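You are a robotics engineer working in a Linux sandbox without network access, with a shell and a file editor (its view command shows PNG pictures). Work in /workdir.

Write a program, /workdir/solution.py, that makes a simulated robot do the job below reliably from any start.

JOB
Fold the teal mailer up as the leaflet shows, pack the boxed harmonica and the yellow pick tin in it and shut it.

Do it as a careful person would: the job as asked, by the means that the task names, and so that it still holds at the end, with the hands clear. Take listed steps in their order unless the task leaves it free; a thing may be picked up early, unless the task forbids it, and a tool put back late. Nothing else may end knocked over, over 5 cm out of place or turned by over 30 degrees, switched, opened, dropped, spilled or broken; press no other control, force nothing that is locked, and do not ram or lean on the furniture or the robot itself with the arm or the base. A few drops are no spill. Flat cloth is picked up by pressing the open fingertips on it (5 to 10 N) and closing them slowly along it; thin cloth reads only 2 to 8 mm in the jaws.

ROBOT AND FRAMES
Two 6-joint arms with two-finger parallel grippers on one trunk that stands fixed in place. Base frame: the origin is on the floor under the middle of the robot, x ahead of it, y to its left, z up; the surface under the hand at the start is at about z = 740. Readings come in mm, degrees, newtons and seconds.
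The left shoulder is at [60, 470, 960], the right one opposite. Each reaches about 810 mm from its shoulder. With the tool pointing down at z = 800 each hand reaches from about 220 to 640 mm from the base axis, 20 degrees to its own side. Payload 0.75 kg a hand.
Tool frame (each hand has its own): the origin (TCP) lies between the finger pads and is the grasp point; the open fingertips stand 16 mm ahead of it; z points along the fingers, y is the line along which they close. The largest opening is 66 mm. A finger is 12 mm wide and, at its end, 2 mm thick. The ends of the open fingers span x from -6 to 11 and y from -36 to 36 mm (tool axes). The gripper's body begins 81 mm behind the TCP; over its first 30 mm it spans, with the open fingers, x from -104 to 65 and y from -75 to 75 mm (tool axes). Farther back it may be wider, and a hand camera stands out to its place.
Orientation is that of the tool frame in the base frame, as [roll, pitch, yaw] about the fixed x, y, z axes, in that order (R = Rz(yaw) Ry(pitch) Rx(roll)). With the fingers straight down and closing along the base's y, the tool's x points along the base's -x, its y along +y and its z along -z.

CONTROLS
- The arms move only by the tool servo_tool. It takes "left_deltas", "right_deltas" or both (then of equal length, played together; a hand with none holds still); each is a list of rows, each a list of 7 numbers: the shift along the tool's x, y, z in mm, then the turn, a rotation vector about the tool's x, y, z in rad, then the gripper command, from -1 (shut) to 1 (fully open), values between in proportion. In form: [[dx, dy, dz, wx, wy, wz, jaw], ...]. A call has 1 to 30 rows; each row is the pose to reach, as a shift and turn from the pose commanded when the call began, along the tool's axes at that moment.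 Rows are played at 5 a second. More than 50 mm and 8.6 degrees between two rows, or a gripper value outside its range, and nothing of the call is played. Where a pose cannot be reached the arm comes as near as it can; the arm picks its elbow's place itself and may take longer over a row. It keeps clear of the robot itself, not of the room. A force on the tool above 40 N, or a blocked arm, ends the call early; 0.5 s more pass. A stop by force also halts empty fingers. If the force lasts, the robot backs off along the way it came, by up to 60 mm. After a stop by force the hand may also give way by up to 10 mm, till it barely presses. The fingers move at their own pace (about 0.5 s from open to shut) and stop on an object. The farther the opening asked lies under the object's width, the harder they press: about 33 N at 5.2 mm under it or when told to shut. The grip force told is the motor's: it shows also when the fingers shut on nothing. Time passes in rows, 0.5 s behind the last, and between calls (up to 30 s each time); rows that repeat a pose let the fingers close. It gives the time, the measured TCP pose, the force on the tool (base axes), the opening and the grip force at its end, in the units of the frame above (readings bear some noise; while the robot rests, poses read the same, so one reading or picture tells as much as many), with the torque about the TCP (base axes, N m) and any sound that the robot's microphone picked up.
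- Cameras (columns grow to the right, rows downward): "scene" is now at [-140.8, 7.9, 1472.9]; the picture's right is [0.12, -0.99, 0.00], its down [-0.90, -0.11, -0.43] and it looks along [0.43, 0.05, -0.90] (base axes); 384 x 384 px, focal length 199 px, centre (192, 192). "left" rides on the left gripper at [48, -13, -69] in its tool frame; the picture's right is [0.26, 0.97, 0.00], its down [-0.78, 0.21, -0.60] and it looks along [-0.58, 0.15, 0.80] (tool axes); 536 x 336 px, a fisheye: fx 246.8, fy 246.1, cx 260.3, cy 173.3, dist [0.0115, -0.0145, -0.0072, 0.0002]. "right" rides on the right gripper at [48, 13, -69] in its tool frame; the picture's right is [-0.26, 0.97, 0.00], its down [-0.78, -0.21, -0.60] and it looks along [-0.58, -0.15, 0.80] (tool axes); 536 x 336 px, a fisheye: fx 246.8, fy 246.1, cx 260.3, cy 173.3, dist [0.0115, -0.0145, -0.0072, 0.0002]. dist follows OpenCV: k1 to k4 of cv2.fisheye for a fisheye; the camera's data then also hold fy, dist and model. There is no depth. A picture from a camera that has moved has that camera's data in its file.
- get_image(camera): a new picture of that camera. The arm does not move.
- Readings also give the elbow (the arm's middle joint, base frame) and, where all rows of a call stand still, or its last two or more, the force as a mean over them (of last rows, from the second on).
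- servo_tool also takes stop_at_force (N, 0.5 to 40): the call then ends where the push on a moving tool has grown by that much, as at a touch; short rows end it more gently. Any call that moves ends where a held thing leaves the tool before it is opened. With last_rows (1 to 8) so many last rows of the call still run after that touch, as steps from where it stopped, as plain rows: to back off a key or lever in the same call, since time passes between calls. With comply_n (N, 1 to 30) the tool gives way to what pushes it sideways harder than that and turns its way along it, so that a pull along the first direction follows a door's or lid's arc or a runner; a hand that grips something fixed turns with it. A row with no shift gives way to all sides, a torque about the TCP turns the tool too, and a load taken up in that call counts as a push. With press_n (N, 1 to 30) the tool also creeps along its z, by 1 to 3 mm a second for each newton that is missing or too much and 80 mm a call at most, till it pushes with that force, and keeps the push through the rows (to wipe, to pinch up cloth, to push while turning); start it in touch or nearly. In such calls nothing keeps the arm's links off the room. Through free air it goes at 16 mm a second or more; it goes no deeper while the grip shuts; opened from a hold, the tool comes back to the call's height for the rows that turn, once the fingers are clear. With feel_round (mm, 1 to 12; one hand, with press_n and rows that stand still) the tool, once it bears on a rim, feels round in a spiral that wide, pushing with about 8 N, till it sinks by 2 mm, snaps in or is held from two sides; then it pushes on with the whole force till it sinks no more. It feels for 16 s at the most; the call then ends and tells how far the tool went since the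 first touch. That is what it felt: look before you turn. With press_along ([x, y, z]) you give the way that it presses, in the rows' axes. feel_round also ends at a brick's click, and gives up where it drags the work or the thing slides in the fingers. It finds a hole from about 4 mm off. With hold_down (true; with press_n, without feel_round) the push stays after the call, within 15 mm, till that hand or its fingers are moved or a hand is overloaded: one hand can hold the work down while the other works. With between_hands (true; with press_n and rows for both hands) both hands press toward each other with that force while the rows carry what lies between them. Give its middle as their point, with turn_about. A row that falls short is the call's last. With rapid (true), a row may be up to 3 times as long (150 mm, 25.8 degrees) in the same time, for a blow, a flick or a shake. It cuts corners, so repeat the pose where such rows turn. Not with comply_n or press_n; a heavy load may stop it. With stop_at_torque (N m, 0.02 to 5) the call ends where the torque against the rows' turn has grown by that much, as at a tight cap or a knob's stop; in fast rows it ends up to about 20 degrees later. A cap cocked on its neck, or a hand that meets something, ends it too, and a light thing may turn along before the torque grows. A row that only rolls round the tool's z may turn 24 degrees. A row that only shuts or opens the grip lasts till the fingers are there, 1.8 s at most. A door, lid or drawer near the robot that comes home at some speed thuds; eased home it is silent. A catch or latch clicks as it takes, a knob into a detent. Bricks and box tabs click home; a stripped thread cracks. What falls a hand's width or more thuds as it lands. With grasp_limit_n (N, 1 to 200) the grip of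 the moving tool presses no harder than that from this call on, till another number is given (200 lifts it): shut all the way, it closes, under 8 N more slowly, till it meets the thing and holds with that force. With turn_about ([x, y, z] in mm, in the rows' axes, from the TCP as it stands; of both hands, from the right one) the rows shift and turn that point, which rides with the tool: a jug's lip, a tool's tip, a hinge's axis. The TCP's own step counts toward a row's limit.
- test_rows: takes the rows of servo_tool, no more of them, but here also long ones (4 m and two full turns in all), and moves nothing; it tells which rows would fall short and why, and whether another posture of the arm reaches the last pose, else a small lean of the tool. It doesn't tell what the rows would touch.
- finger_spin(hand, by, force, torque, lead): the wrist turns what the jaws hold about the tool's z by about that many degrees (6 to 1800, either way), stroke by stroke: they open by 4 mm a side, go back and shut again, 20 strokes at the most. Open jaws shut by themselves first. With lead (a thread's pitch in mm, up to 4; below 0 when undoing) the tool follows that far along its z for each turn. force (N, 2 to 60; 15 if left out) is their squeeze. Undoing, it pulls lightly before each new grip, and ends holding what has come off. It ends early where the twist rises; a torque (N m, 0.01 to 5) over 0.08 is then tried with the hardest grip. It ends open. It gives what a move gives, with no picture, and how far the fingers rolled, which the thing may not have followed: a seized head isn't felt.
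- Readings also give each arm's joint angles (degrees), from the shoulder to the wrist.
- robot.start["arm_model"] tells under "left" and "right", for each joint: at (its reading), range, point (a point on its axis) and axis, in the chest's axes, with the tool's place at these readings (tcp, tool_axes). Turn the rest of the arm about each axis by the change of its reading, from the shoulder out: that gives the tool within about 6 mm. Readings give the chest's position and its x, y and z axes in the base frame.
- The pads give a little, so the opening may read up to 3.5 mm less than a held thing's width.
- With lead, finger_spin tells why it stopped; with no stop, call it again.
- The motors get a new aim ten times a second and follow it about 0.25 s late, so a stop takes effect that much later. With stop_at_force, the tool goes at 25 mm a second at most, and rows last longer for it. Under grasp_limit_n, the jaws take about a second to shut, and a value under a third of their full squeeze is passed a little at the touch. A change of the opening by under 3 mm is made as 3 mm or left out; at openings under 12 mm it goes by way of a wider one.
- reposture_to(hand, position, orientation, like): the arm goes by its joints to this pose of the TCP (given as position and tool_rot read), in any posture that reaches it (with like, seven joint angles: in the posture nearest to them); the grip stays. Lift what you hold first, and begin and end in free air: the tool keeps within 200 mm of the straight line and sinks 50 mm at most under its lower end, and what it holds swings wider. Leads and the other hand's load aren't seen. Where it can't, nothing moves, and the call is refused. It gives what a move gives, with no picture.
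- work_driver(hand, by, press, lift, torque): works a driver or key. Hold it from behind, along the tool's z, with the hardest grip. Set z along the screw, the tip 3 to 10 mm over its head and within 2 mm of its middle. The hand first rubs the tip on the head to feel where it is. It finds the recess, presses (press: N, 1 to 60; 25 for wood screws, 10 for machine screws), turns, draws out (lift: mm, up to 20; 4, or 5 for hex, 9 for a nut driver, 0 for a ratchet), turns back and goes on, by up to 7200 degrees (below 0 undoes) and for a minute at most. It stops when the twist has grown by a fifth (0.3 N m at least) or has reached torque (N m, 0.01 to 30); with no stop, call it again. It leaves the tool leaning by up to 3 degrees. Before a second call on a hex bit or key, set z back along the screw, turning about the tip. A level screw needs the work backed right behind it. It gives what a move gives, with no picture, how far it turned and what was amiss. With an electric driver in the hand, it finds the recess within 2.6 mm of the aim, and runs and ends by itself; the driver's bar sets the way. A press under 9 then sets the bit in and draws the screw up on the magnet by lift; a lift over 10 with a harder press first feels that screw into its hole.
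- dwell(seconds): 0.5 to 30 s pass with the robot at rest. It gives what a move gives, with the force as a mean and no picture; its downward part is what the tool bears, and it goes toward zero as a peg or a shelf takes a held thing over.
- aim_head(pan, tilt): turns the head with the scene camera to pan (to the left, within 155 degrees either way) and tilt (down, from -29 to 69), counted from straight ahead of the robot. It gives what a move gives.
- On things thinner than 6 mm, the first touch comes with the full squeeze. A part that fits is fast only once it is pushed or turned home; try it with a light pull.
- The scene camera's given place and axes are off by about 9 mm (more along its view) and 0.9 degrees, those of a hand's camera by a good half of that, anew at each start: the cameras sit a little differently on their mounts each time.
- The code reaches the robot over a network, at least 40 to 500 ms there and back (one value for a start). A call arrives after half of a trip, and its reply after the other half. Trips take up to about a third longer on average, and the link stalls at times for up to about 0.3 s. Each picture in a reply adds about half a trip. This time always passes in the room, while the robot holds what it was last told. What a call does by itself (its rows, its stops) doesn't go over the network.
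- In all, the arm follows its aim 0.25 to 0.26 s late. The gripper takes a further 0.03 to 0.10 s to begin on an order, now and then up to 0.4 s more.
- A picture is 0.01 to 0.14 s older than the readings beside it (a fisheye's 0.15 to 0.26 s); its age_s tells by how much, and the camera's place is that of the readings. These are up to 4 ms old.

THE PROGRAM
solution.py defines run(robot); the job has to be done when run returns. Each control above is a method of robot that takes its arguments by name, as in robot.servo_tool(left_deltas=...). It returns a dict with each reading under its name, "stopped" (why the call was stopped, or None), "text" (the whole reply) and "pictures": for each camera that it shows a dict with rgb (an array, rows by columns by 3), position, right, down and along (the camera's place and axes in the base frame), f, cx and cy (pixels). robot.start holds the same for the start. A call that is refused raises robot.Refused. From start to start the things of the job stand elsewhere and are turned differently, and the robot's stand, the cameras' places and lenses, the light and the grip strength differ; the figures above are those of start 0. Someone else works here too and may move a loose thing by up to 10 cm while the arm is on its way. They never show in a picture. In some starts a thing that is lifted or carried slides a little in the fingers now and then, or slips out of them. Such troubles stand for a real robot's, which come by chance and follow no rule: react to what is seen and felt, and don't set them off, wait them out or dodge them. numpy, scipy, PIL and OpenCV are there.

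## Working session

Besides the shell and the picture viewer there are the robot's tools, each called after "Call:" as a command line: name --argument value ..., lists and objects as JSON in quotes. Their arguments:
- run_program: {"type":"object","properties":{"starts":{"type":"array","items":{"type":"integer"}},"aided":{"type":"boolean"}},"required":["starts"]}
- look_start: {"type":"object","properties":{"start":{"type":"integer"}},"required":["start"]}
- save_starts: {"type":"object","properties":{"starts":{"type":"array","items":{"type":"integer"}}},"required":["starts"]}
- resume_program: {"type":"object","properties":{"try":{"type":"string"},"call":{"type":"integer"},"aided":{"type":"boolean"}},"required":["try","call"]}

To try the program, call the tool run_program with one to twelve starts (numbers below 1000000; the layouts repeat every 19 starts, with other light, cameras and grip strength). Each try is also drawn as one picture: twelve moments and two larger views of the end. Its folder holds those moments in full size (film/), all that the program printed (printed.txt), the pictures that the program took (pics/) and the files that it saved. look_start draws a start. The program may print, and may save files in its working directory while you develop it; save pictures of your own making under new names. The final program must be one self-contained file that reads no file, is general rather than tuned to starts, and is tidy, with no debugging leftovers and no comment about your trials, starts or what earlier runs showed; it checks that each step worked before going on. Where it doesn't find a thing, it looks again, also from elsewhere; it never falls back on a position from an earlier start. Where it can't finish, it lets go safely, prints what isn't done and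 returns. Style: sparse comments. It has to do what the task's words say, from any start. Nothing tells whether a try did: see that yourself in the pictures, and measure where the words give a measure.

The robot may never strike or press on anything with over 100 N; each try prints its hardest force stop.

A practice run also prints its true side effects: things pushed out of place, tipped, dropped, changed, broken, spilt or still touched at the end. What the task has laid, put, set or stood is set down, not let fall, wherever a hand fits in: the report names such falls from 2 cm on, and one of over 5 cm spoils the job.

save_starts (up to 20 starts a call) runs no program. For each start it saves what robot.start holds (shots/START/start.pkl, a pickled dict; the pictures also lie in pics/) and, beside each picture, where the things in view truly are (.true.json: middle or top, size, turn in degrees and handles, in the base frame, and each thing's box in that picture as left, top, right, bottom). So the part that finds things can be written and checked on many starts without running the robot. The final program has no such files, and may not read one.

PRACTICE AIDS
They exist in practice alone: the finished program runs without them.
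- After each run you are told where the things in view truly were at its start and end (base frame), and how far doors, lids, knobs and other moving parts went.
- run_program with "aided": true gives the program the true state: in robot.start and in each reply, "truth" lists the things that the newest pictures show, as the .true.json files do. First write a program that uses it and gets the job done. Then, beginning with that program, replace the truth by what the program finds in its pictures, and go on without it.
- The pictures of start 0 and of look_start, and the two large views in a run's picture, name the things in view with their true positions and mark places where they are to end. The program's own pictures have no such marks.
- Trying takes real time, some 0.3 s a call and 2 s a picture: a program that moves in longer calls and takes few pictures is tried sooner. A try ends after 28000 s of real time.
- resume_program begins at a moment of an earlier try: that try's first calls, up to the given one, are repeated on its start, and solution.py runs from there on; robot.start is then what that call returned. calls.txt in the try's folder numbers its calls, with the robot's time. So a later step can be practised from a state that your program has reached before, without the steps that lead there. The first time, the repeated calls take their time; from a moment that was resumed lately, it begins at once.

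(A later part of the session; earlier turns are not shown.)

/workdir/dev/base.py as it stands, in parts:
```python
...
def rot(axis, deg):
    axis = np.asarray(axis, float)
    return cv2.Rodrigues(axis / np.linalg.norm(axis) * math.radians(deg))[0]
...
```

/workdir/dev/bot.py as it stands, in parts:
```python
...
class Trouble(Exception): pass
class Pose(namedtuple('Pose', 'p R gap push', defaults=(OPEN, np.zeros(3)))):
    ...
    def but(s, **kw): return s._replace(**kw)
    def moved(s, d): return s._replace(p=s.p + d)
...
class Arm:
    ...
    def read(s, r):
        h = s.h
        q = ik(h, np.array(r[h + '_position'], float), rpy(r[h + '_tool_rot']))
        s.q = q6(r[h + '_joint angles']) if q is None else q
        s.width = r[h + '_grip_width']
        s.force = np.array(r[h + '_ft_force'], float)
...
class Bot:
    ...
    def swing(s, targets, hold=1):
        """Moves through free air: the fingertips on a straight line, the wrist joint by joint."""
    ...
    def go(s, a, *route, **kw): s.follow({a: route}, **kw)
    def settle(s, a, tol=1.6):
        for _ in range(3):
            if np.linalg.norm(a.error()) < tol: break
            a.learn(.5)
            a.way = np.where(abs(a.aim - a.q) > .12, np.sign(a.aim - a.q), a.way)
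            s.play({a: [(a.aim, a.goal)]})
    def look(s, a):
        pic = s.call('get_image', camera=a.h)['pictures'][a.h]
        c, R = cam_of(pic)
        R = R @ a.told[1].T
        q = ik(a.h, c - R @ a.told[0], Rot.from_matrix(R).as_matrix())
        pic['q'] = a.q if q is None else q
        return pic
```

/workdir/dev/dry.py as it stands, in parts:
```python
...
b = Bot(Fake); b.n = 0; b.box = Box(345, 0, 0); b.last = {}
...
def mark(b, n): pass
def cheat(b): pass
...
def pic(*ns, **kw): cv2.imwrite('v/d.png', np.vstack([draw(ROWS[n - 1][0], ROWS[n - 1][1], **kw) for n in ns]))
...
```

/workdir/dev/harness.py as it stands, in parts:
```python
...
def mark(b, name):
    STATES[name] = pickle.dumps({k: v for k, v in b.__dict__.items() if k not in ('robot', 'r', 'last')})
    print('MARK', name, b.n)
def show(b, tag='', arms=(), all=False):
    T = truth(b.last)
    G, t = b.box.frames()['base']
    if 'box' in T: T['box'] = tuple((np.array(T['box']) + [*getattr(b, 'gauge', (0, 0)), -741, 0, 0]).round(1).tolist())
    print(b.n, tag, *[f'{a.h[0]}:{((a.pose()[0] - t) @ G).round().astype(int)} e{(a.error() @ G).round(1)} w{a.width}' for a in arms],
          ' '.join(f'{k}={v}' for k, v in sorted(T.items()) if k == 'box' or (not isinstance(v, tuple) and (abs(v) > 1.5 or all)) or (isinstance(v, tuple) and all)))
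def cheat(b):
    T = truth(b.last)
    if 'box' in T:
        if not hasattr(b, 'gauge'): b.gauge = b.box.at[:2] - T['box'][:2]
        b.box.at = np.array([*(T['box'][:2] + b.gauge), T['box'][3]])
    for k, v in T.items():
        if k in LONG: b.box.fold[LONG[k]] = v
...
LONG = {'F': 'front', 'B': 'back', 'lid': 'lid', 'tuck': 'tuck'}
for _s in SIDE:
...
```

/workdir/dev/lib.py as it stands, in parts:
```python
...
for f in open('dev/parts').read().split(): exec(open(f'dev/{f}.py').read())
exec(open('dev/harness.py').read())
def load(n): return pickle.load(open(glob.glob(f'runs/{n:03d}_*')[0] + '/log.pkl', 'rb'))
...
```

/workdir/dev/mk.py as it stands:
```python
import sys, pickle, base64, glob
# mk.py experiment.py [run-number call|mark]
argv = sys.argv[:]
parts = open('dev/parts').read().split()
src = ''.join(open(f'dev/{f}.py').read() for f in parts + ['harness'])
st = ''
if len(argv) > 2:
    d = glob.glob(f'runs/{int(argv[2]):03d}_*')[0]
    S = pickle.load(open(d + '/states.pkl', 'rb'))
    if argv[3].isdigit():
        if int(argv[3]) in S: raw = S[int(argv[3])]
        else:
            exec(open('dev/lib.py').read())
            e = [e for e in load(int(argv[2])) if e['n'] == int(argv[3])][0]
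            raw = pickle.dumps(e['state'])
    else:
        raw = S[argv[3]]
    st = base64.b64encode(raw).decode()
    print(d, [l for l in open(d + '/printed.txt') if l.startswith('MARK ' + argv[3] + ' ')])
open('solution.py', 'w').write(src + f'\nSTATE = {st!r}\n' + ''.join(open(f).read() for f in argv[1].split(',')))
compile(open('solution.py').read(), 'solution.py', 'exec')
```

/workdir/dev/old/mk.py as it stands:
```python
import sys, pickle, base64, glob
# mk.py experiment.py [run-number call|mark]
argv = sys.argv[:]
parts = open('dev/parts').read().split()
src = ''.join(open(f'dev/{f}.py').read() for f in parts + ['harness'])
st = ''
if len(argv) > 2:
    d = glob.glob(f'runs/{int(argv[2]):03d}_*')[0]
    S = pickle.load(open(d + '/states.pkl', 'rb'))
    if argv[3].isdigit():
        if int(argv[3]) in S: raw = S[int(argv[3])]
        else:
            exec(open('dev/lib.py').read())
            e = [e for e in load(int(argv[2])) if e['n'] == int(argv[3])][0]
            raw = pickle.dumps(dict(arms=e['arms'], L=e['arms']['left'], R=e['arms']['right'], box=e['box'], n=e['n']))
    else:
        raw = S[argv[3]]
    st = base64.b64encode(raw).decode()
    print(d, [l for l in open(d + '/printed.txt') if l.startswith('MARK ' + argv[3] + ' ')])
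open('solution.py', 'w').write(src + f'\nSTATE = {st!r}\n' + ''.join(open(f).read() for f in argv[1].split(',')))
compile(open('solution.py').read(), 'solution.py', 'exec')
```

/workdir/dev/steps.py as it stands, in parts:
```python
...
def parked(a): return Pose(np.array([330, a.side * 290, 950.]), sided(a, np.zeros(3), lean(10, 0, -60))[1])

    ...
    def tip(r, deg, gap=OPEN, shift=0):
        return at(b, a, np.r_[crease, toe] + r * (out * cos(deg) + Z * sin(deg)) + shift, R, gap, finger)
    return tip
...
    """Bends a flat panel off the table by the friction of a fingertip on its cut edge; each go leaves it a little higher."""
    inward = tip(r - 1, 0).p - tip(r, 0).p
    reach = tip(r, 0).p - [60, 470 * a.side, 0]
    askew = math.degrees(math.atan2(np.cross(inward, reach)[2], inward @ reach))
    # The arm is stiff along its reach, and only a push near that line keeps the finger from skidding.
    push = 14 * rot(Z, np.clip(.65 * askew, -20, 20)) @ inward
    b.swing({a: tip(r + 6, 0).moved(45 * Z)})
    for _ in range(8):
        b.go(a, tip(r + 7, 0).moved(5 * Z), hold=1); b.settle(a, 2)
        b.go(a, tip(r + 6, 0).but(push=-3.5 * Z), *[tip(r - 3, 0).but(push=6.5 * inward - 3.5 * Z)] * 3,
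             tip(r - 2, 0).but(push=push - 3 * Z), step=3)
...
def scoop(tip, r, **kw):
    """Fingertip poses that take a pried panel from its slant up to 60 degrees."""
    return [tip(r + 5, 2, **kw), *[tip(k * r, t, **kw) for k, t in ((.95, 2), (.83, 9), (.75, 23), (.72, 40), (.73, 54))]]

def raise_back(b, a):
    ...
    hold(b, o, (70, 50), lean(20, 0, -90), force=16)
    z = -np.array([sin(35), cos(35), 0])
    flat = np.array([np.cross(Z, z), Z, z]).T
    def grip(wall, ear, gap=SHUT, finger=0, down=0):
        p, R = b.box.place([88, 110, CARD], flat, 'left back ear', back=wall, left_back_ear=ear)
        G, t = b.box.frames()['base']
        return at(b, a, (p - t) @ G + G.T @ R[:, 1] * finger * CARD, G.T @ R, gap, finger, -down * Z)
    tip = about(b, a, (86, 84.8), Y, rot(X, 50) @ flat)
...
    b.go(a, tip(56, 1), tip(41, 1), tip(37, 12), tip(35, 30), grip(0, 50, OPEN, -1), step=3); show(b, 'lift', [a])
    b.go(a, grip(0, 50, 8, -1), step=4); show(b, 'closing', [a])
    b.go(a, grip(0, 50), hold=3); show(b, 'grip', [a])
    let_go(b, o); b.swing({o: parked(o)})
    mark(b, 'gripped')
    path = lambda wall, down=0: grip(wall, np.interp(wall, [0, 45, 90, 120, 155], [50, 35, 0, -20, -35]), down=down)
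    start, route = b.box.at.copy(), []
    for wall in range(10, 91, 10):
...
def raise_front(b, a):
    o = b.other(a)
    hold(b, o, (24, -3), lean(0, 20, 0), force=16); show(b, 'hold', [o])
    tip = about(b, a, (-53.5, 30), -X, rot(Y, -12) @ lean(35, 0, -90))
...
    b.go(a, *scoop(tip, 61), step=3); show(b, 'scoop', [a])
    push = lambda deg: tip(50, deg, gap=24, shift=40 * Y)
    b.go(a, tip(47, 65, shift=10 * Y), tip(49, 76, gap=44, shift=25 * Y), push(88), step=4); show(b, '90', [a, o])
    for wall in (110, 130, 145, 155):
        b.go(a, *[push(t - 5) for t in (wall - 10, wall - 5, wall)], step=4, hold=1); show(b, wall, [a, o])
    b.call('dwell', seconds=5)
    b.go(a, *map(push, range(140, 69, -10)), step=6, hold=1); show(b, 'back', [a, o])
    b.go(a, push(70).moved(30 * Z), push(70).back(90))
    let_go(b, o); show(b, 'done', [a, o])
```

Call:
resume_program --try "019_start4" --call 30 --aided true

```text
start 4: the program ran to its end; ended at 262 s after 71 calls; force stops 0; side effects: fan box is still touched; fan box back is still touched; picture: runs/035_start4/film.png
truly, at the start (base frame, mm): teal mailer middle [334.0, 8.0, 741.0], turned -81.0 degrees; boxed harmonica middle [427.0, 414.0, 750.0], turned -150.0 degrees; teal mailer inside top [338.0, 9.0, 743.0], turned -81.0 degrees; yellow pick tin middle [335.0, -280.0, 748.0], turned -90.0 degrees; teal mailer right front ear middle [269.0, -111.0, 741.0], turned to -0.0 degrees (shut 90.0, open 0.0); teal mailer left inner wall middle [306.0, 192.0, 741.0], turned to 0.0 degrees (shut 90.0, open 0.0); teal mailer left wall top middle [311.0, 160.0, 741.0], turned to 0.0 degrees (shut 90.0, open 0.0); teal mailer front wall middle [252.0, -4.0, 741.0], turned to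 0.0 degrees (shut 90.0, open 0.0); teal mailer right outer wall middle [352.0, -109.0, 741.0], turned to -0.0 degrees (shut 90.0, open 0.0); teal mailer left back ear middle [399.0, 128.0, 741.0], turned to 0.0 degrees (shut 90.0, open 0.0); teal mailer left outer wall middle [316.0, 126.0, 741.0], turned to -0.0 degrees (shut 90.0, open 0.0); teal mailer right wall top middle [358.0, -143.0, 741.0], turned to 0.0 degrees (shut 90.0, open 0.0); teal mailer right inner wall middle [363.0, -176.0, 741.0], turned to 0.0 degrees (shut 90.0, open 0.0); teal mailer left lid wing middle [484.0, 132.0, 741.0], turned to 0.0 degrees (shut 90.0, open 0.0); teal mailer right back ear middle [432.0, -86.0, 741.0], turned to 0.0 degrees (shut 90.0, open 0.0); teal mailer left front ear middle [236.0, 103.0, 741.0], turned to -0.0 degrees (shut 90.0, open 0.0)
truly, at the end (base frame, mm): teal mailer middle [338.0, -31.0, 742.0], turned -47.0 degrees; boxed harmonica middle [427.0, 414.0, 750.0], turned -150.0 degrees; teal mailer inside top [341.0, -28.0, 743.0], turned -47.0 degrees; yellow pick tin middle [335.0, -280.0, 748.0], turned -90.0 degrees; teal mailer left back ear middle [326.0, 104.0, 752.0], turned to 25.5 degrees (shut 90.0, open 0.0); teal mailer back wall middle [400.0, 27.0, 741.0], turned to -0.0 degrees (shut 90.0, open 0.0); teal mailer right back ear middle [472.0, -54.0, 742.0], turned to 0.1 degrees (shut 90.0, open 0.0); teal mailer left lid wing middle [393.0, 156.0, 742.0], turned to 0.0 degrees (shut 90.0, open 0.0); teal mailer right outer wall middle [418.0, -118.0, 742.0], turned to 0.0 degrees (shut 90.0, open 0.0); teal mailer left outer wall middle [257.0, 57.0, 742.0], turned to 0.0 degrees (shut 90.0, open 0.0); teal mailer left wall top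 middle [234.0, 82.0, 742.0], turned to -0.0 degrees (shut 90.0, open 0.0); teal mailer lid middle [460.0, 82.0, 742.0], turned to 0.0 degrees (shut 90.0, open 0.0); teal mailer right lid wing middle [528.0, 9.0, 742.0], turned to 0.1 degrees (shut 90.0, open 0.0); teal mailer left inner wall middle [212.0, 106.0, 742.0], turned to -0.0 degrees (shut 90.0, open 0.0); teal mailer front wall middle [297.0, -68.0, 772.0], turned to 86.8 degrees (shut 90.0, open 0.0); teal mailer right front ear middle [366.0, -151.0, 770.0], turned to -14.3 degrees (shut 90.0, open 0.0)
truly, parts that move: teal mailer right front ear turns from 90 (shut) to 0 (open) degrees: -0 at the start, -30.9 to -0 on the way, -14.3 at the end; teal mailer left inner wall turns from 90 (shut) to 0 (open) degrees: 0 at the start, 0 to 0 on the way, -0 at the end; teal mailer left wall top turns from 90 (shut) to 0 (open) degrees: 0 at the start, 0 to 0 on the way, -0 at the end; teal mailer front wall turns from 90 (shut) to 0 (open) degrees: 0 at the start, 0 to 147.7 on the way, 86.8 at the end; teal mailer right outer wall turns from 90 (shut) to 0 (open) degrees: -0 at the start, -0 to -0 on the way, 0 at the end; teal mailer left back ear turns from 90 (shut) to 0 (open) degrees: 0 at the start, 0 to 49.9 on the way, 25.5 at the end; teal mailer left outer wall turns from 90 (shut) to 0 (open) degrees: -0 at the start, -0 to 0.1 on the way, 0 at the end; teal mailer right wall top turns from 90 (shut) to 0 (open) degrees: 0 at the start, 0 to 0 on the way, 0 at the end
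] e[1.3 0.6 0.2] w24.1 l:[26 -4  5] e[ 4.7 -1.2  1.2] w65.5 F=86.9 Lfe=-14.3 Rfe=-14.3 box=(335.8, -22.3, 0.0, 43.0, 0.0)
60 done r:[ -73 -123  127] e[ 1.2 -1.5  1.8] w24.1 l:[40 -2 60] e[-1.8  0.5 -0.2] w65.8 F=86.9 Lfe=-14.3 Rfe=-14.3 box=(335.8, -22.3, 1.0, 43.0, 0.0)
MARK front 61
71 in l:[ 87 106  27] e[ 1.4 -0.3  2.2] w66.1 F=86.8 Rfe=-14.3 box=(336.8, -24.3, 1.0, 43.0, 0.0)
72 up l:[90 87 59] e[  4.  -14.   11.8] w65.8 F=86.8 Lbe=2.8 Rfe=-14.3 box=(338.8, -26.3, 1.0, 43.0, 0.0)
75 in l:[89 96 30] e[  2.5 -10.3   5.5] w65.8 F=86.8 Lbe=19.3 Rfe=-14.3 box=(338.8, -26.3, 1.0, 43.0, 0.0)
76 up l:[90 89 56] e[  3.6 -12.4   9.4] w65.8 F=86.8 Lbe=48.1 Rfe=-14.3 box=(338.8, -26.3, 1.0, 43.0, 0.0)
79 in l:[90 95 34] e[  3.5 -12.    9.2] w65.8 F=86.8 Lbe=24.0 Rfe=-14.3 box=(338.8, -26.3, 1.0, 43.0, 0.0)
80 up l:[89 89 57] e[  3.3 -11.7   9.9] w65.8 F=86.8 Lbe=47.8 Rfe=-14.3 box=(338.8, -26.3, 1.0, 43.0, 0.0)
83 in l:[90 94 33] e[  3.9 -12.3   8.4] w65.8 F=86.8 Lbe=23.6 Rfe=-14.3 box=(338.8, -26.3, 1.0, 43.0, 0.0)
84 up l:[90 89 57] e[  3.7 -12.1  10. ] w65.8 F=86.8 Lbe=47.8 Rfe=-14.3 box=(338.8, -26.3, 1.0, 43.0, 0.0)
87 in l:[90 93 34] e[  4.2 -13.1   9.3] w65.8 F=86.8 Lbe=25.1 Rfe=-14.3 box=(338.8, -26.3, 1.0, 43.0, 0.0)
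88 up l:[89 89 56] e[  3.2 -12.2   9.6] w65.8 F=86.8 Lbe=48.1 Rfe=-14.3 box=(338.8, -26.3, 1.0, 43.0, 0.0)
91 in l:[89 95 33] e[  3.3 -12.    8.4] w65.8 F=86.8 Lbe=24.5 Rfe=-14.3 box=(338.8, -26.3, 1.0, 43.0, 0.0)
92 up l:[90 89 56] e[  3.9 -12.1   9.4] w65.8 F=86.8 Lbe=47.9 Rfe=-14.3 box=(338.8, -26.3, 1.0, 43.0, 0.0)
95 in l:[89 94 34] e[  3.4 -12.2   9.3] w65.8 F=86.8 Lbe=24.8 Rfe=-14.3 box=(338.8, -26.3, 1.0, 43.0, 0.0)
96 up l:[90 88 58] e[  3.6 -13.2  10.8] w65.8 F=86.8 Lbe=49.9 Rfe=-14.3 box=(338.8, -26.3, 1.0, 43.0, 0.0)
99 in l:[90 93 35] e[  3.7 -13.4  10.4] w65.8 F=86.8 Lbe=26.2 Rfe=-14.3 box=(338.8, -26.3, 1.0, 43.0, 0.0)
100 up l:[90 89 56] e[  4.1 -12.    9.4] w65.8 F=86.8 Lbe=47.5 Rfe=-14.3 box=(338.8, -26.3, 1.0, 43.0, 0.0)
Traceback (most recent call last):
  File "solution.py", line 581, in run
    try: main(b)
         ~~~~^^^
  File "solution.py", line 596, in main
    raise_back(b, b.L if s > 0 else b.R); cheat(b); park(b); mark(b, 'back')
    ~~~~~~~~~~^^^^^^^^^^^^^^^^^^^^^^^^^^
  File "solution.py", line 486, in raise_back
    pry(b, a, tip, 49)
    ~~~^^^^^^^^^^^^^^^
  File "solution.py", line 471, in pry
    raise Trouble('a panel does not come off the table')
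<run_path>.Trouble: a panel does not come off the table
```

```bash
cd /workdir; python3 - <<'E'
s=open('dev/steps.py').read()
old=s[s.index('def pry('):s.index('def scoop(')]
new='''def pry(b, a, name, tip, r):
    """Bends a flat panel off the table by the friction of a fingertip on its cut edge; each go leaves it a little higher."""
    inward = tip(r - 1, 0).p - tip(r, 0).p
    reach = tip(r, 0).p - [60, 470 * a.side, 0]
    askew = math.degrees(math.atan2(np.cross(inward, reach)[2], inward @ reach))
    # The arm is stiff along its reach, and only a push near that line keeps the finger from skidding.
    push = 14 * rot(Z, np.clip(.65 * askew, -20, 20)) @ inward
    b.swing({a: tip(r + 6, 0).moved(45 * Z)})
    for _ in range(8):
        b.go(a, tip(r + 7, 0).moved(5 * Z), hold=1); b.settle(a, 2)
        b.go(a, tip(r + 6, 0).but(push=-3.5 * Z), *[tip(r - 3, 0).but(push=6.5 * inward - 3.5 * Z)] * 3,
             tip(r - 2, 0).but(push=push - 3 * Z), step=3)
        b.go(a, *[tip(r - 2, t).but(push=push) for t in (0, 0, 0, *range(1, 9), *range(10, 31, 2))]); show(b, 'up', [a])
        b.go(a, tip(r, 30), tip(r + 14, 30), hold=1)
        see(b, [a], name)
        if b.box.fold[name] > 8: return
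    raise Trouble(f'the {name} panel does not come off the table')
'''
s=s.replace(old,new)
s=s.replace("pry(b, a, tip, 49)","pry(b, a, a.h + ' back ear', tip, 49)").replace("pry(b, a, tip, 61)","pry(b, a, 'front', tip, 61)")
open('dev/steps.py','w').write(s)
s=open('dev/harness.py').read()
s=s.replace("LONG = {","""def see(b, arms, *names):
    for a in arms: b.look(a); cheat(b)
LONG = {""",1)
open('dev/harness.py','w').write(s)
s=open('dev/dry.py').read()
s=s.replace("def cheat(b): pass","def cheat(b): pass\ndef see(b, arms, *names):\n    for n in names: b.box.fold[n] = max(b.box.fold[n], 12)")
open('dev/dry.py','w').write(s)
E
cat > dev/e2.py <<'E'
def park(b): b.swing({a: parked(a) for a in b.arms.values()})
def main(b):
    raise_back(b, b.L); cheat(b); park(b); mark(b, 'back')
E
python3 dev/mk.py dev/e2.py 35 front; head -20 runs/035_start4/printed.txt | cut -c1-170
```

```text
runs/035_start4 ['MARK front 61\n']
37 notch l:[125  95   3] e[7.1 7.5 0.3] w0.0 r:[121 -94   3] e[ 3.4 -6.  -0.3] w0.0 box=(335.8, 11.7, 1.0, 9.0, 0.0)
38 moved l:[121  90   3] e[ 3.   0.3 -0.1] w0.0 r:[119 -94   5] e[ 1.5 -4.3  2. ] w0.0 box=(333.8, -23.3, 1.0, 42.0, 0.0)
MARK dragged 40
44 hold l:[26 -4  5] e[ 1.9 -0.6  1.1] w65.5 box=(333.8, -24.3, 0.0, 43.0, 0.0)
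47 in r:[-78 -30  11] e[ 1.9 -0.4  0.7] w66.1 box=(335.8, -22.3, 0.0, 43.0, 0.0)
48 up r:[-71 -31  42] e[ 2.7 -0.9  3.9] w66.1 F=30.1 box=(335.8, -22.3, 0.0, 43.0, 0.0)
49 top r:[-87 -30  47] e[-1.1 -0.4 -0.6] w66.1 F=22.4 box=(335.8, -22.3, 0.0, 43.0, 0.0)
51 scoop r:[-52 -29  43] e[-4.8  0.6 -2.8] w66.1 F=55.3 box=(335.8, -22.3, 1.0, 43.0, 0.0)
52 90 r:[-50 -62  53] e[-6.7  8.  -2.8] w24.9 l:[26 -4  5] e[ 4.6 -1.2  1.2] w65.5 F=81.4 box=(335.8, -22.3, 0.0, 43.0, 0.0)
53 110 r:[-34 -63  53] e[-4.7  6.9 -1.3] w24.6 l:[26 -4  5] e[ 4.6 -1.2  1.2] w65.5 F=101.8 box=(335.8, -22.3, 0.0, 43.0, 0.0)
54 130 r:[-17 -63  46] e[-4.2  6.6 -0.2] w24.6 l:[26 -4  5] e[ 4.6 -1.2  1.2] w65.5 F=123.7 box=(335.8, -22.3, 0.0, 43.0, 0.0)
55 145 r:[ -8 -64  40] e[-4.8  6.   1.9] w24.9 l:[26 -4  5] e[ 4.7 -1.3  1.2] w65.5 F=137.5 Lfe=-5.2 Rfe=-5.2 box=(335.8, -22.3, 0.0, 43.0, 0.0)
56 155 r:[ -3 -64  34] e[-4.6  5.8  3.5] w25.8 l:[26 -4  5] e[ 4.8 -1.3  1.1] w65.5 F=146.0 Lfe=-24.6 Rfe=-24.6 box=(335.8, -22.3, 0.0, 43.0, 0.0)
58 back r:[-58 -69  53] e[1.3 0.6 0.2] w24.1 l:[26 -4  5] e[ 4.7 -1.2  1.2] w65.5 F=86.9 Lfe=-14.3 Rfe=-14.3 box=(335.8, -22.3, 0.0, 43.0, 0.0)
60 done r:[ -73 -123  127] e[ 1.2 -1.5  1.8] w24.1 l:[40 -2 60] e[-1.8  0.5 -0.2] w65.8 F=86.9 Lfe=-14.3 Rfe=-14.3 box=(335.8, -22.3, 1.0, 43.0, 0.0)
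MARK front 61
71 in l:[ 87 106  27] e[ 1.4 -0.3  2.2] w66.1 F=86.8 Rfe=-14.3 box=(336.8, -24.3, 1.0, 43.0, 0.0)
72 up l:[90 87 59] e[  4.  -14.   11.8] w65.8 F=86.8 Lbe=2.8 Rfe=-14.3 box=(338.8, -26.3, 1.0, 43.0, 0.0)
75 in l:[89 96 30] e[  2.5 -10.3   5.5] w65.8 F=86.8 Lbe=19.3 Rfe=-14.3 box=(338.8, -26.3, 1.0, 43.0, 0.0)
76 up l:[90 89 56] e[  3.6 -12.4   9.4] w65.8 F=86.8 Lbe=48.1 Rfe=-14.3 box=(338.8, -26.3, 1.0, 43.0, 0.0)
```

Call:
resume_program --try "035_start4" --call 61 --aided true

```text
start 4: the program ran to its end; ended at 260 s after 35 calls; force stops 0; side effects: none; picture: runs/036_start4/film.png
truly, at the start (base frame, mm): teal mailer middle [334.0, 8.0, 741.0], turned -81.0 degrees; boxed harmonica middle [427.0, 414.0, 750.0], turned -150.0 degrees; teal mailer inside top [338.0, 9.0, 743.0], turned -81.0 degrees; yellow pick tin middle [335.0, -280.0, 748.0], turned -90.0 degrees; teal mailer right front ear middle [269.0, -111.0, 741.0], turned to -0.0 degrees (shut 90.0, open 0.0); teal mailer left inner wall middle [306.0, 192.0, 741.0], turned to 0.0 degrees (shut 90.0, open 0.0); teal mailer left wall top middle [311.0, 160.0, 741.0], turned to 0.0 degrees (shut 90.0, open 0.0); teal mailer front wall middle [252.0, -4.0, 741.0], turned to 0.0 degrees (shut 90.0, open 0.0); teal mailer right outer wall middle [352.0, -109.0, 741.0], turned to -0.0 degrees (shut 90.0, open 0.0); teal mailer left back ear middle [399.0, 128.0, 741.0], turned to 0.0 degrees (shut 90.0, open 0.0); teal mailer left outer wall middle [316.0, 126.0, 741.0], turned to -0.0 degrees (shut 90.0, open 0.0); teal mailer right wall top middle [358.0, -143.0, 741.0], turned to 0.0 degrees (shut 90.0, open 0.0); teal mailer right inner wall middle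 [363.0, -176.0, 741.0], turned to 0.0 degrees (shut 90.0, open 0.0); teal mailer left lid wing middle [484.0, 132.0, 741.0], turned to 0.0 degrees (shut 90.0, open 0.0); teal mailer right back ear middle [432.0, -86.0, 741.0], turned to 0.0 degrees (shut 90.0, open 0.0); teal mailer left front ear middle [236.0, 103.0, 741.0], turned to -0.0 degrees (shut 90.0, open 0.0)
truly, at the end (base frame, mm): teal mailer middle [388.0, -11.0, 742.0], turned -86.0 degrees; boxed harmonica middle [427.0, 414.0, 750.0], turned -150.0 degrees; teal mailer inside top [392.0, -10.0, 743.0], turned -86.0 degrees; yellow pick tin middle [335.0, -280.0, 748.0], turned -90.0 degrees; teal mailer left lid wing middle [444.0, 93.0, 854.0], turned to 0.1 degrees (shut 90.0, open 0.0); teal mailer left inner wall middle [375.0, 175.0, 742.0], turned to 0.1 degrees (shut 90.0, open 0.0); teal mailer right inner wall middle [400.0, -196.0, 742.0], turned to -0.1 degrees (shut 90.0, open 0.0); teal mailer right lid wing middle [458.0, -106.0, 854.0], turned to 0.1 degrees (shut 90.0, open 0.0); teal mailer right front ear middle [334.0, -122.0, 770.0], turned to -14.3 degrees (shut 90.0, open 0.0); teal mailer right wall top middle [398.0, -163.0, 742.0], turned to 0.1 degrees (shut 90.0, open 0.0); teal mailer left wall top middle [377.0, 142.0, 742.0], turned to 0.3 degrees (shut 90.0, open 0.0); teal mailer left front ear middle [319.0, 93.0, 770.0], turned to -14.3 degrees (shut 90.0, open 0.0); teal mailer right outer wall middle [396.0, -129.0, 742.0], turned to -0.0 degrees (shut 90.0, open 0.0); teal mailer left back ear middle [437.0, 101.0, 770.0], turned to -0.3 degrees (shut 90.0, open 0.0); teal mailer left outer wall middle [380.0, 108.0, 742.0], turned to 0.3 degrees (shut 90.0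, open 0.0); teal mailer right back ear middle [455.0, -115.0, 770.0], turned to -9.4 degrees (shut 90.0, open 0.0)
truly, parts that move: teal mailer right front ear turns from 90 (shut) to 0 (open) degrees: -0 at the start, -30.9 to -0 on the way, -14.3 at the end; teal mailer left inner wall turns from 90 (shut) to 0 (open) degrees: 0 at the start, 0 to 0.1 on the way, 0.1 at the end; teal mailer left wall top turns from 90 (shut) to 0 (open) degrees: 0 at the start, 0 to 0.3 on the way, 0.3 at the end; teal mailer front wall turns from 90 (shut) to 0 (open) degrees: 0 at the start, 0 to 147.7 on the way, 86.2 at the end; teal mailer right outer wall turns from 90 (shut) to 0 (open) degrees: -0 at the start, -0 to -0 on the way, -0 at the end; teal mailer left back ear turns from 90 (shut) to 0 (open) degrees: 0 at the start, -31.4 to 51.6 on the way, -0.3 at the end; teal mailer left outer wall turns from 90 (shut) to 0 (open) degrees: -0 at the start, -0 to 2.7 on the way, 0.3 at the end; teal mailer right wall top turns from 90 (shut) to 0 (open) degrees: 0 at the start, 0 to 0.1 on the way, 0.1 at the end
70 up l:[90 87 60] e[  3.5 -13.1  12.1] w65.8 F=86.8 Lbe=2.4 Rfe=-14.3 box=(337.8, -25.3, 1.0, 43.0, 0.0)
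76 up l:[89 88 59] e[  2.5 -12.4  11.1] w65.8 F=86.8 Lbe=51.6 box=(337.8, -25.3, 1.0, 43.0, 0.0)
79 lift l:[87 79 40] e[-1.   1.7 -1.3] w65.8 F=86.8 Lbe=43.9 box=(337.8, -25.3, 1.0, 43.0, 0.0)
80 closing l:[ 87 101  20] e[-1.  2. -2.] w8.7 F=86.8 Lbe=42.2 box=(337.8, -25.3, 1.0, 43.0, 0.0)
81 grip l:[87 99 21] e[-0.9 -1.6  0.6] w2.0 F=86.8 Lbe=49.3 box=(337.8, -25.3, 1.0, 43.0, 0.0)
MARK gripped 83
84 30 l:[-42 103  38] e[ 1.  -3.5  5.3] w2.0 B=25.1 F=86.7 Lbe=38.4 Lfe=-14.3 box=(346.8, -24.3, 3.0, 38.0, 3.0)
85 60 l:[  4 109  38] e[-0.7 -2.4  1.9] w2.0 B=56.4 F=86.5 Lbe=22.0 Lfe=-14.3 box=(362.8, -13.3, 2.0, 19.0, 1.0)
86 90 l:[ 52 108  37] e[-1.4 -2.3  0.6] w2.0 B=88.0 F=86.3 Lbe=-3.9 Lfe=-14.3 box=(386.8, -5.3, 1.0, 3.0, 0.0)
87 105 l:[ 47 109  36] e[-1.4 -0.2  0.2] w1.7 B=103.9 F=86.3 Lbe=-14.6 Lfe=-14.3 box=(388.8, -4.3, 2.0, 4.0, 1.0)
88 120 l:[ 43 108  36] e[-1.1 -0.   0.7] w1.7 B=118.8 F=86.3 Lbe=-24.7 Lfe=-14.3 Lo=2.4 box=(388.8, -4.3, 4.0, 4.0, 2.0)
89 135 l:[ 36 107  34] e[-1.1 -0.2  0.7] w1.7 B=134.2 F=86.2 Lbe=-25.8 Lfe=-14.3 box=(380.8, 0.7, 0.0, -1.0, 0.0)
90 150 l:[ 32 107  34] e[1.4 1.5 2.9] w2.5 B=143.4 F=86.2 Lbe=-30.5 Lfe=-14.3 Rbe=-12.4 box=(381.8, 0.7, 1.0, 0.0, 0.0)
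92 back l:[ 53 110  35] e[-0.  -0.1 -0.9] w1.7 B=90.2 F=86.2 Lbe=5.7 Lfe=-14.3 Lo=2.4 Rbe=-9.4 box=(375.8, 3.7, 5.0, -6.0, 3.0)
94 open l:[ 48 109  36] e[-1.1 -0.3 -0.1] w29.7 B=84.9 F=86.2 Lfe=-14.3 Rbe=-9.4 box=(388.8, -6.3, 1.0, 4.0, 0.0)
95 away l:[ 41 158  71] e[ 0.1 -0.4  0.2] w29.7 B=84.9 F=86.2 Lfe=-14.3 box=(388.8, -6.3, 1.0, 4.0, 0.0)
MARK back 96
```

```bash
cd /workdir/dev; ls; wc -l *.py; cat parts; cat base.py cam.py vis.py
```

```text
base.py
bot.py
box.py
cal.py
cam.py
dry.py
e1.py
e2.py
fitsag.py
geo.py
harness.py
lib.py
mk.py
mont.py
old
parts
steps.py
top.py
vis.py
   48 base.py
  138 bot.py
   38 box.py
   66 cal.py
   23 cam.py
   35 dry.py
    9 e1.py
    3 e2.py
   25 fitsag.py
   86 geo.py
   66 harness.py
   11 lib.py
   21 mk.py
   17 mont.py
  115 steps.py
   16 top.py
   88 vis.py
  805 total
base cam vis bot box cal steps
import math, pickle
from collections import namedtuple
import numpy as np
import cv2
from scipy.spatial.transform import Rotation as Rot

def rpy(a): return Rot.from_euler('xyz', a, degrees=True).as_matrix()
def rot(axis, deg):
    axis = np.asarray(axis, float)
    return cv2.Rodrigues(axis / np.linalg.norm(axis) * math.radians(deg))[0]
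X, Y, Z = np.eye(3)
DOWN = np.diag([-1.0, 1.0, -1.0])
def tool(yaw=0, pitch=0, roll=0):
    return rot(Z, yaw) @ rot(Y, pitch) @ rot(X, roll) @ DOWN
def rotvec(R): return Rot.from_matrix(R).as_rotvec()
def ang(Ra, Rb): return math.degrees(np.linalg.norm(rotvec(Ra.T @ Rb)))
def sin(deg): return math.sin(math.radians(deg))
def cos(deg): return math.cos(math.radians(deg))
SIDE = {'left': 1, 'right': -1}
TOOL0 = np.array([[0, 0, 1.0], [0, 1, 0], [-1, 0, 0]])
def fk(h, q, full=False):
    s = SIDE[h]
    R1 = rot(Z, -s * q[0]) @ rot(Y, q[1])
    sh = np.array([60, 470 * s, 960.0])
    el = sh + R1 @ [59.55, 0, 300]
    R3 = R1 @ rot(Y, q[2] - 90)
    wr = el + 300 * R3[:, 0]
    R = R3 @ rot(X, -s * q[3]) @ rot(Y, q[4]) @ rot(X, -s * q[5]) @ TOOL0
    p = wr + 199.7 * R[:, 2]
    return (p, R, el, wr) if full else (p, R)
def ik(h, p, R):
    s = SIDE[h]
    w = np.asarray(p, float) - 199.7 * R[:, 2] - [60, 470 * s, 960.0]
    yaw = math.degrees(math.atan2(w[1], w[0]))
    r, d, L = math.hypot(w[0], w[1]), np.linalg.norm(w), math.hypot(59.55, 300)
    c = (d * d - L * L - 300 ** 2) / (2 * L * 300)
    if c > 1: return None
    e = math.acos(c)
    a = math.degrees(math.atan2(r, w[2]) - math.atan2(300 * math.sin(e), L + 300 * math.cos(e)))
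    off = math.degrees(math.atan2(59.55, 300))
    q1, q2 = a - off, math.degrees(e) + off
    M = (rot(Z, yaw) @ rot(Y, q1 + q2 - 90)).T @ R @ TOOL0.T
    q4 = math.degrees(math.acos(np.clip(M[0, 0], -1, 1)))
    q3 = math.degrees(math.atan2(M[1, 0], -M[2, 0]))
    q5 = math.degrees(math.atan2(M[0, 1], M[0, 2]))
    return np.array([-s * yaw, q1, q2, -s * q3, q4, -s * q5])
def q6(q): return np.array([q[0], q[1], q[3], q[4], q[5], q[6]], float)


def cam_of(pic):
    return np.array(pic['position'], float), np.array([pic['right'], pic['down'], pic['along']], float).T
def project(pic, P):
    """P in the camera's axes -> pixels"""
    P = np.asarray(P, float)
    if 'dist' not in pic:
        return np.stack([pic['cx'] + pic['f'] * P[..., 0] / P[..., 2], pic['cy'] + pic['f'] * P[..., 1] / P[..., 2]], -1)
    r = np.hypot(P[..., 0], P[..., 1]) + 1e-9
    t = np.arctan2(r, P[..., 2]); k = pic['dist']; t2 = np.minimum(t * t, 2.2)
    d = t * (1 + t2 * (k[0] + t2 * (k[1] + t2 * (k[2] + t2 * k[3])))) / r
    return np.stack([pic['cx'] + pic['f'] * d * P[..., 0], pic['cy'] + pic['fy'] * d * P[..., 1]], -1)
def rays(pic, uv):
    uv = np.asarray(uv, float)
    a = (uv[..., 0] - pic['cx']) / pic['f']; b = (uv[..., 1] - pic['cy']) / pic.get('fy', pic['f'])
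    if 'dist' not in pic:
        v = np.stack([a, b, np.ones_like(a)], -1)
        return v / np.linalg.norm(v, axis=-1, keepdims=True)
    d = np.hypot(a, b) + 1e-9; t = d.copy(); k = pic['dist']
    for _ in range(8):
        t2 = np.minimum(t * t, 2.2)
        t = d / (1 + t2 * (k[0] + t2 * (k[1] + t2 * (k[2] + t2 * k[3]))))
    return np.stack([np.sin(t) * a / d, np.sin(t) * b / d, np.cos(t)], -1)

from scipy.optimize import least_squares
from scipy.ndimage import map_coordinates

def sample(img, uv):
    return map_coordinates(img, [uv[..., 1], uv[..., 0]], order=1, mode='nearest')
def rodr(v): return cv2.Rodrigues(np.asarray(v, float))[0]
def normals(pic, c, R, P, T, O):
    uv = project(pic, (P - c) @ R)
    t = project(pic, (P + .1 * T - c) @ R) - uv
    o = project(pic, (P + .1 * O - c) @ R) - uv
    n = np.stack([t[:, 1], -t[:, 0]], 1)
    n /= np.linalg.norm(n, axis=1)[:, None] + 1e-12
    return uv, n * np.where((n * o).sum(1) < 0, -1, 1)[:, None]

def mount(h):
    s = SIDE[h]
    r = np.array([0.256 * s, 0.9667, 0]); a = np.array([-0.5768, 0.1528 * s, 0.8025])
    r /= np.linalg.norm(r); a -= r * (a @ r); a /= np.linalg.norm(a)
    return np.array([48, -13 * s, -69.]), np.array([r, np.cross(a, r), a]).T
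def finger_edges(w):
    P, T, O = [], [], []
    for s in (1, -1):
        y = w / 2
        for k in np.linspace(2, 50, 17): P.append([-1.23 - .365 * k, s * (y + .102 * k), 15.7 - k]); T.append([-.365, s * .102, -1]); O.append(-X)
        for k in np.linspace(2, 30, 15): P.append([8.5 + .204 * k, s * (y + 2.25 + .426 * k), 15.7 - k]); T.append([.204, s * .426, -1]); O.append(X)
        for k in np.linspace(.7, 6.6, 8): P.append([k, s * y, 15.7]); T.append(X); O.append(Z)
    return np.array(P), np.array(T), np.array(O)
def fit_mount(h, pics, w=66):
    c0, R0 = mount(h); pic = pics[0]
    P, T, O = finger_edges(w)
    V = np.mean([p['rgb'].max(2).astype(np.float32) for p in pics], 0)
    L = np.log(cv2.GaussianBlur(V, (0, 0), 1) + 20); V = cv2.GaussianBlur(V, (0, 0), .7)
    n = normals(pic, c0, R0, P, T, O)[1][::2]
    a = np.arange(-14, 14.1, 1.)
    g = np.stack(np.meshgrid(a, a, a), -1).reshape(-1, 1, 3)
    uv = project(pic, (P[::2] - c0 - g) @ R0)
    sc = np.clip(sample(L, uv + 2.5 * n) - sample(L, uv - 2.5 * n), -.3, .5).mean(1)
    x = np.r_[g[sc.argmax(), 0], 0, 0, 0]
    pose = lambda x: (c0 + x[:3], rodr(x[3:] / 400) @ R0)
    for rng in (6, 3, 2):
        uv, n = normals(pic, *pose(x), P, T, O)
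        s = np.arange(-rng - 1, rng + 1.01, .2)
        v = sample(V, uv[:, None] + n[:, None] * s[None, :, None])
        g = v[:, 10:] - v[:, :-10]; k = g.argmax(1); ok = (g.max(1) > 12) & (k > 0) & (k < g.shape[1] - 1)
        t = uv + n * s[5:-5][k][:, None]
        def res(x):
            c, R = pose(x)
            return np.r_[((project(pic, (P - c) @ R) - t) * n).sum(1) * ok, x * [.05, .05, .05, .2, .2, .2]]
        x = least_squares(res, x, loss='cauchy', f_scale=.5).x
    return pose(x), np.mean(ok & (abs(res(x)[:len(P)]) < 1))

OUTLINE = [[(-114.7, 12), (-114.7, 84)], [(-113, 87), (-111.5, 110), (-98, 134), (-61, 134)], [(-55, 137), (-55, 148)],
           [(-51.5, 152), (-48, 216), (-38, 216)], [(-18, 216), (18, 216)], [(38, 216), (48, 216), (51.5, 152)], [(55, 148), (55, 137)],
           [(61, 134), (98, 134), (111.5, 110), (112.5, 94)], [(124, 96), (131, 106), (140, 114.5), (150, 121.7), (162, 129), (194, 129), (211.5, 80)],
           [(222, 72.3), (253, 72.3), (261, 70.8), (267.4, 66.5), (271.8, 60), (273.3, 52), (273.3, 0)]]
def outline(ds=4):
    P, T = [], []
    for line in OUTLINE:
        for a, b in zip(np.array(line), np.array(line)[1:]):
            L = np.linalg.norm(b - a); n = max(1, int(L / ds))
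            for k in range(n):
                p = a + (b - a) * (k + .5) / n; t = (b - a) / L
                P += [[p[0], p[1], 3], [p[0], -p[1], 3]]; T += [[t[0], t[1], 0], [-t[0], t[1], 0]]
    return np.array(P), np.array(T), np.cross(Z, T)
def tealness(rgb):
    f = cv2.GaussianBlur(rgb.astype(np.float32), (0, 0), 0.7)
    return ((f[..., 1] + f[..., 2]) / 2 - f[..., 0]) / (f.sum(2) + 40)
def fit_flat(pic, c, R, sched=(45, 30, 20, 12, 8, 5, 4, 3), keep=None):
    P, T, O = outline()
    if keep is not None:
        k = keep(P); P, T, O = P[k], T[k], O[k]
    G = tealness(pic['rgb'])
    for w in sched:
        Q = P.copy(); Q[((c - P) * O).sum(1) > 0, 2] = 1.5
        uv, n = normals(pic, c, R, Q, T, O)
        s = np.arange(-w - 3, w + 3.01, .25)
        S = uv[:, None] + n[:, None] * s[None, :, None]
        v = sample(G, S) * ((S >= 0) & (S <= [535, 335])).all(-1)
        g = (v[:, 8:-16] - v[:, 16:-8]) * ((v[:, :-24] > 0.05) & (v[:, 24:] < -0.05))
        ok = g.max(1) > 0.04
        t = uv + n * s[12:-12][g.argmax(1)][:, None]
        if ok.sum() < 20: return c, R, 0, None
        def res(x): return ((project(pic, (Q[ok] - c - x[:3]) @ (rodr(x[3:] / 300) @ R)) - t[ok]) * n[ok]).sum(1)
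        x = least_squares(lambda x: np.r_[res(x), x * 0.1], np.zeros(6), loss='soft_l1', f_scale=max(w / 8, .5)).x
        e = res(x); c = c + x[:3]; R = rodr(x[3:] / 300) @ R
    good = abs(e) < 1.2
    return c, R, good.sum(), (Q[ok][good], t[ok][good], n[ok][good], np.median(abs(e)))
```

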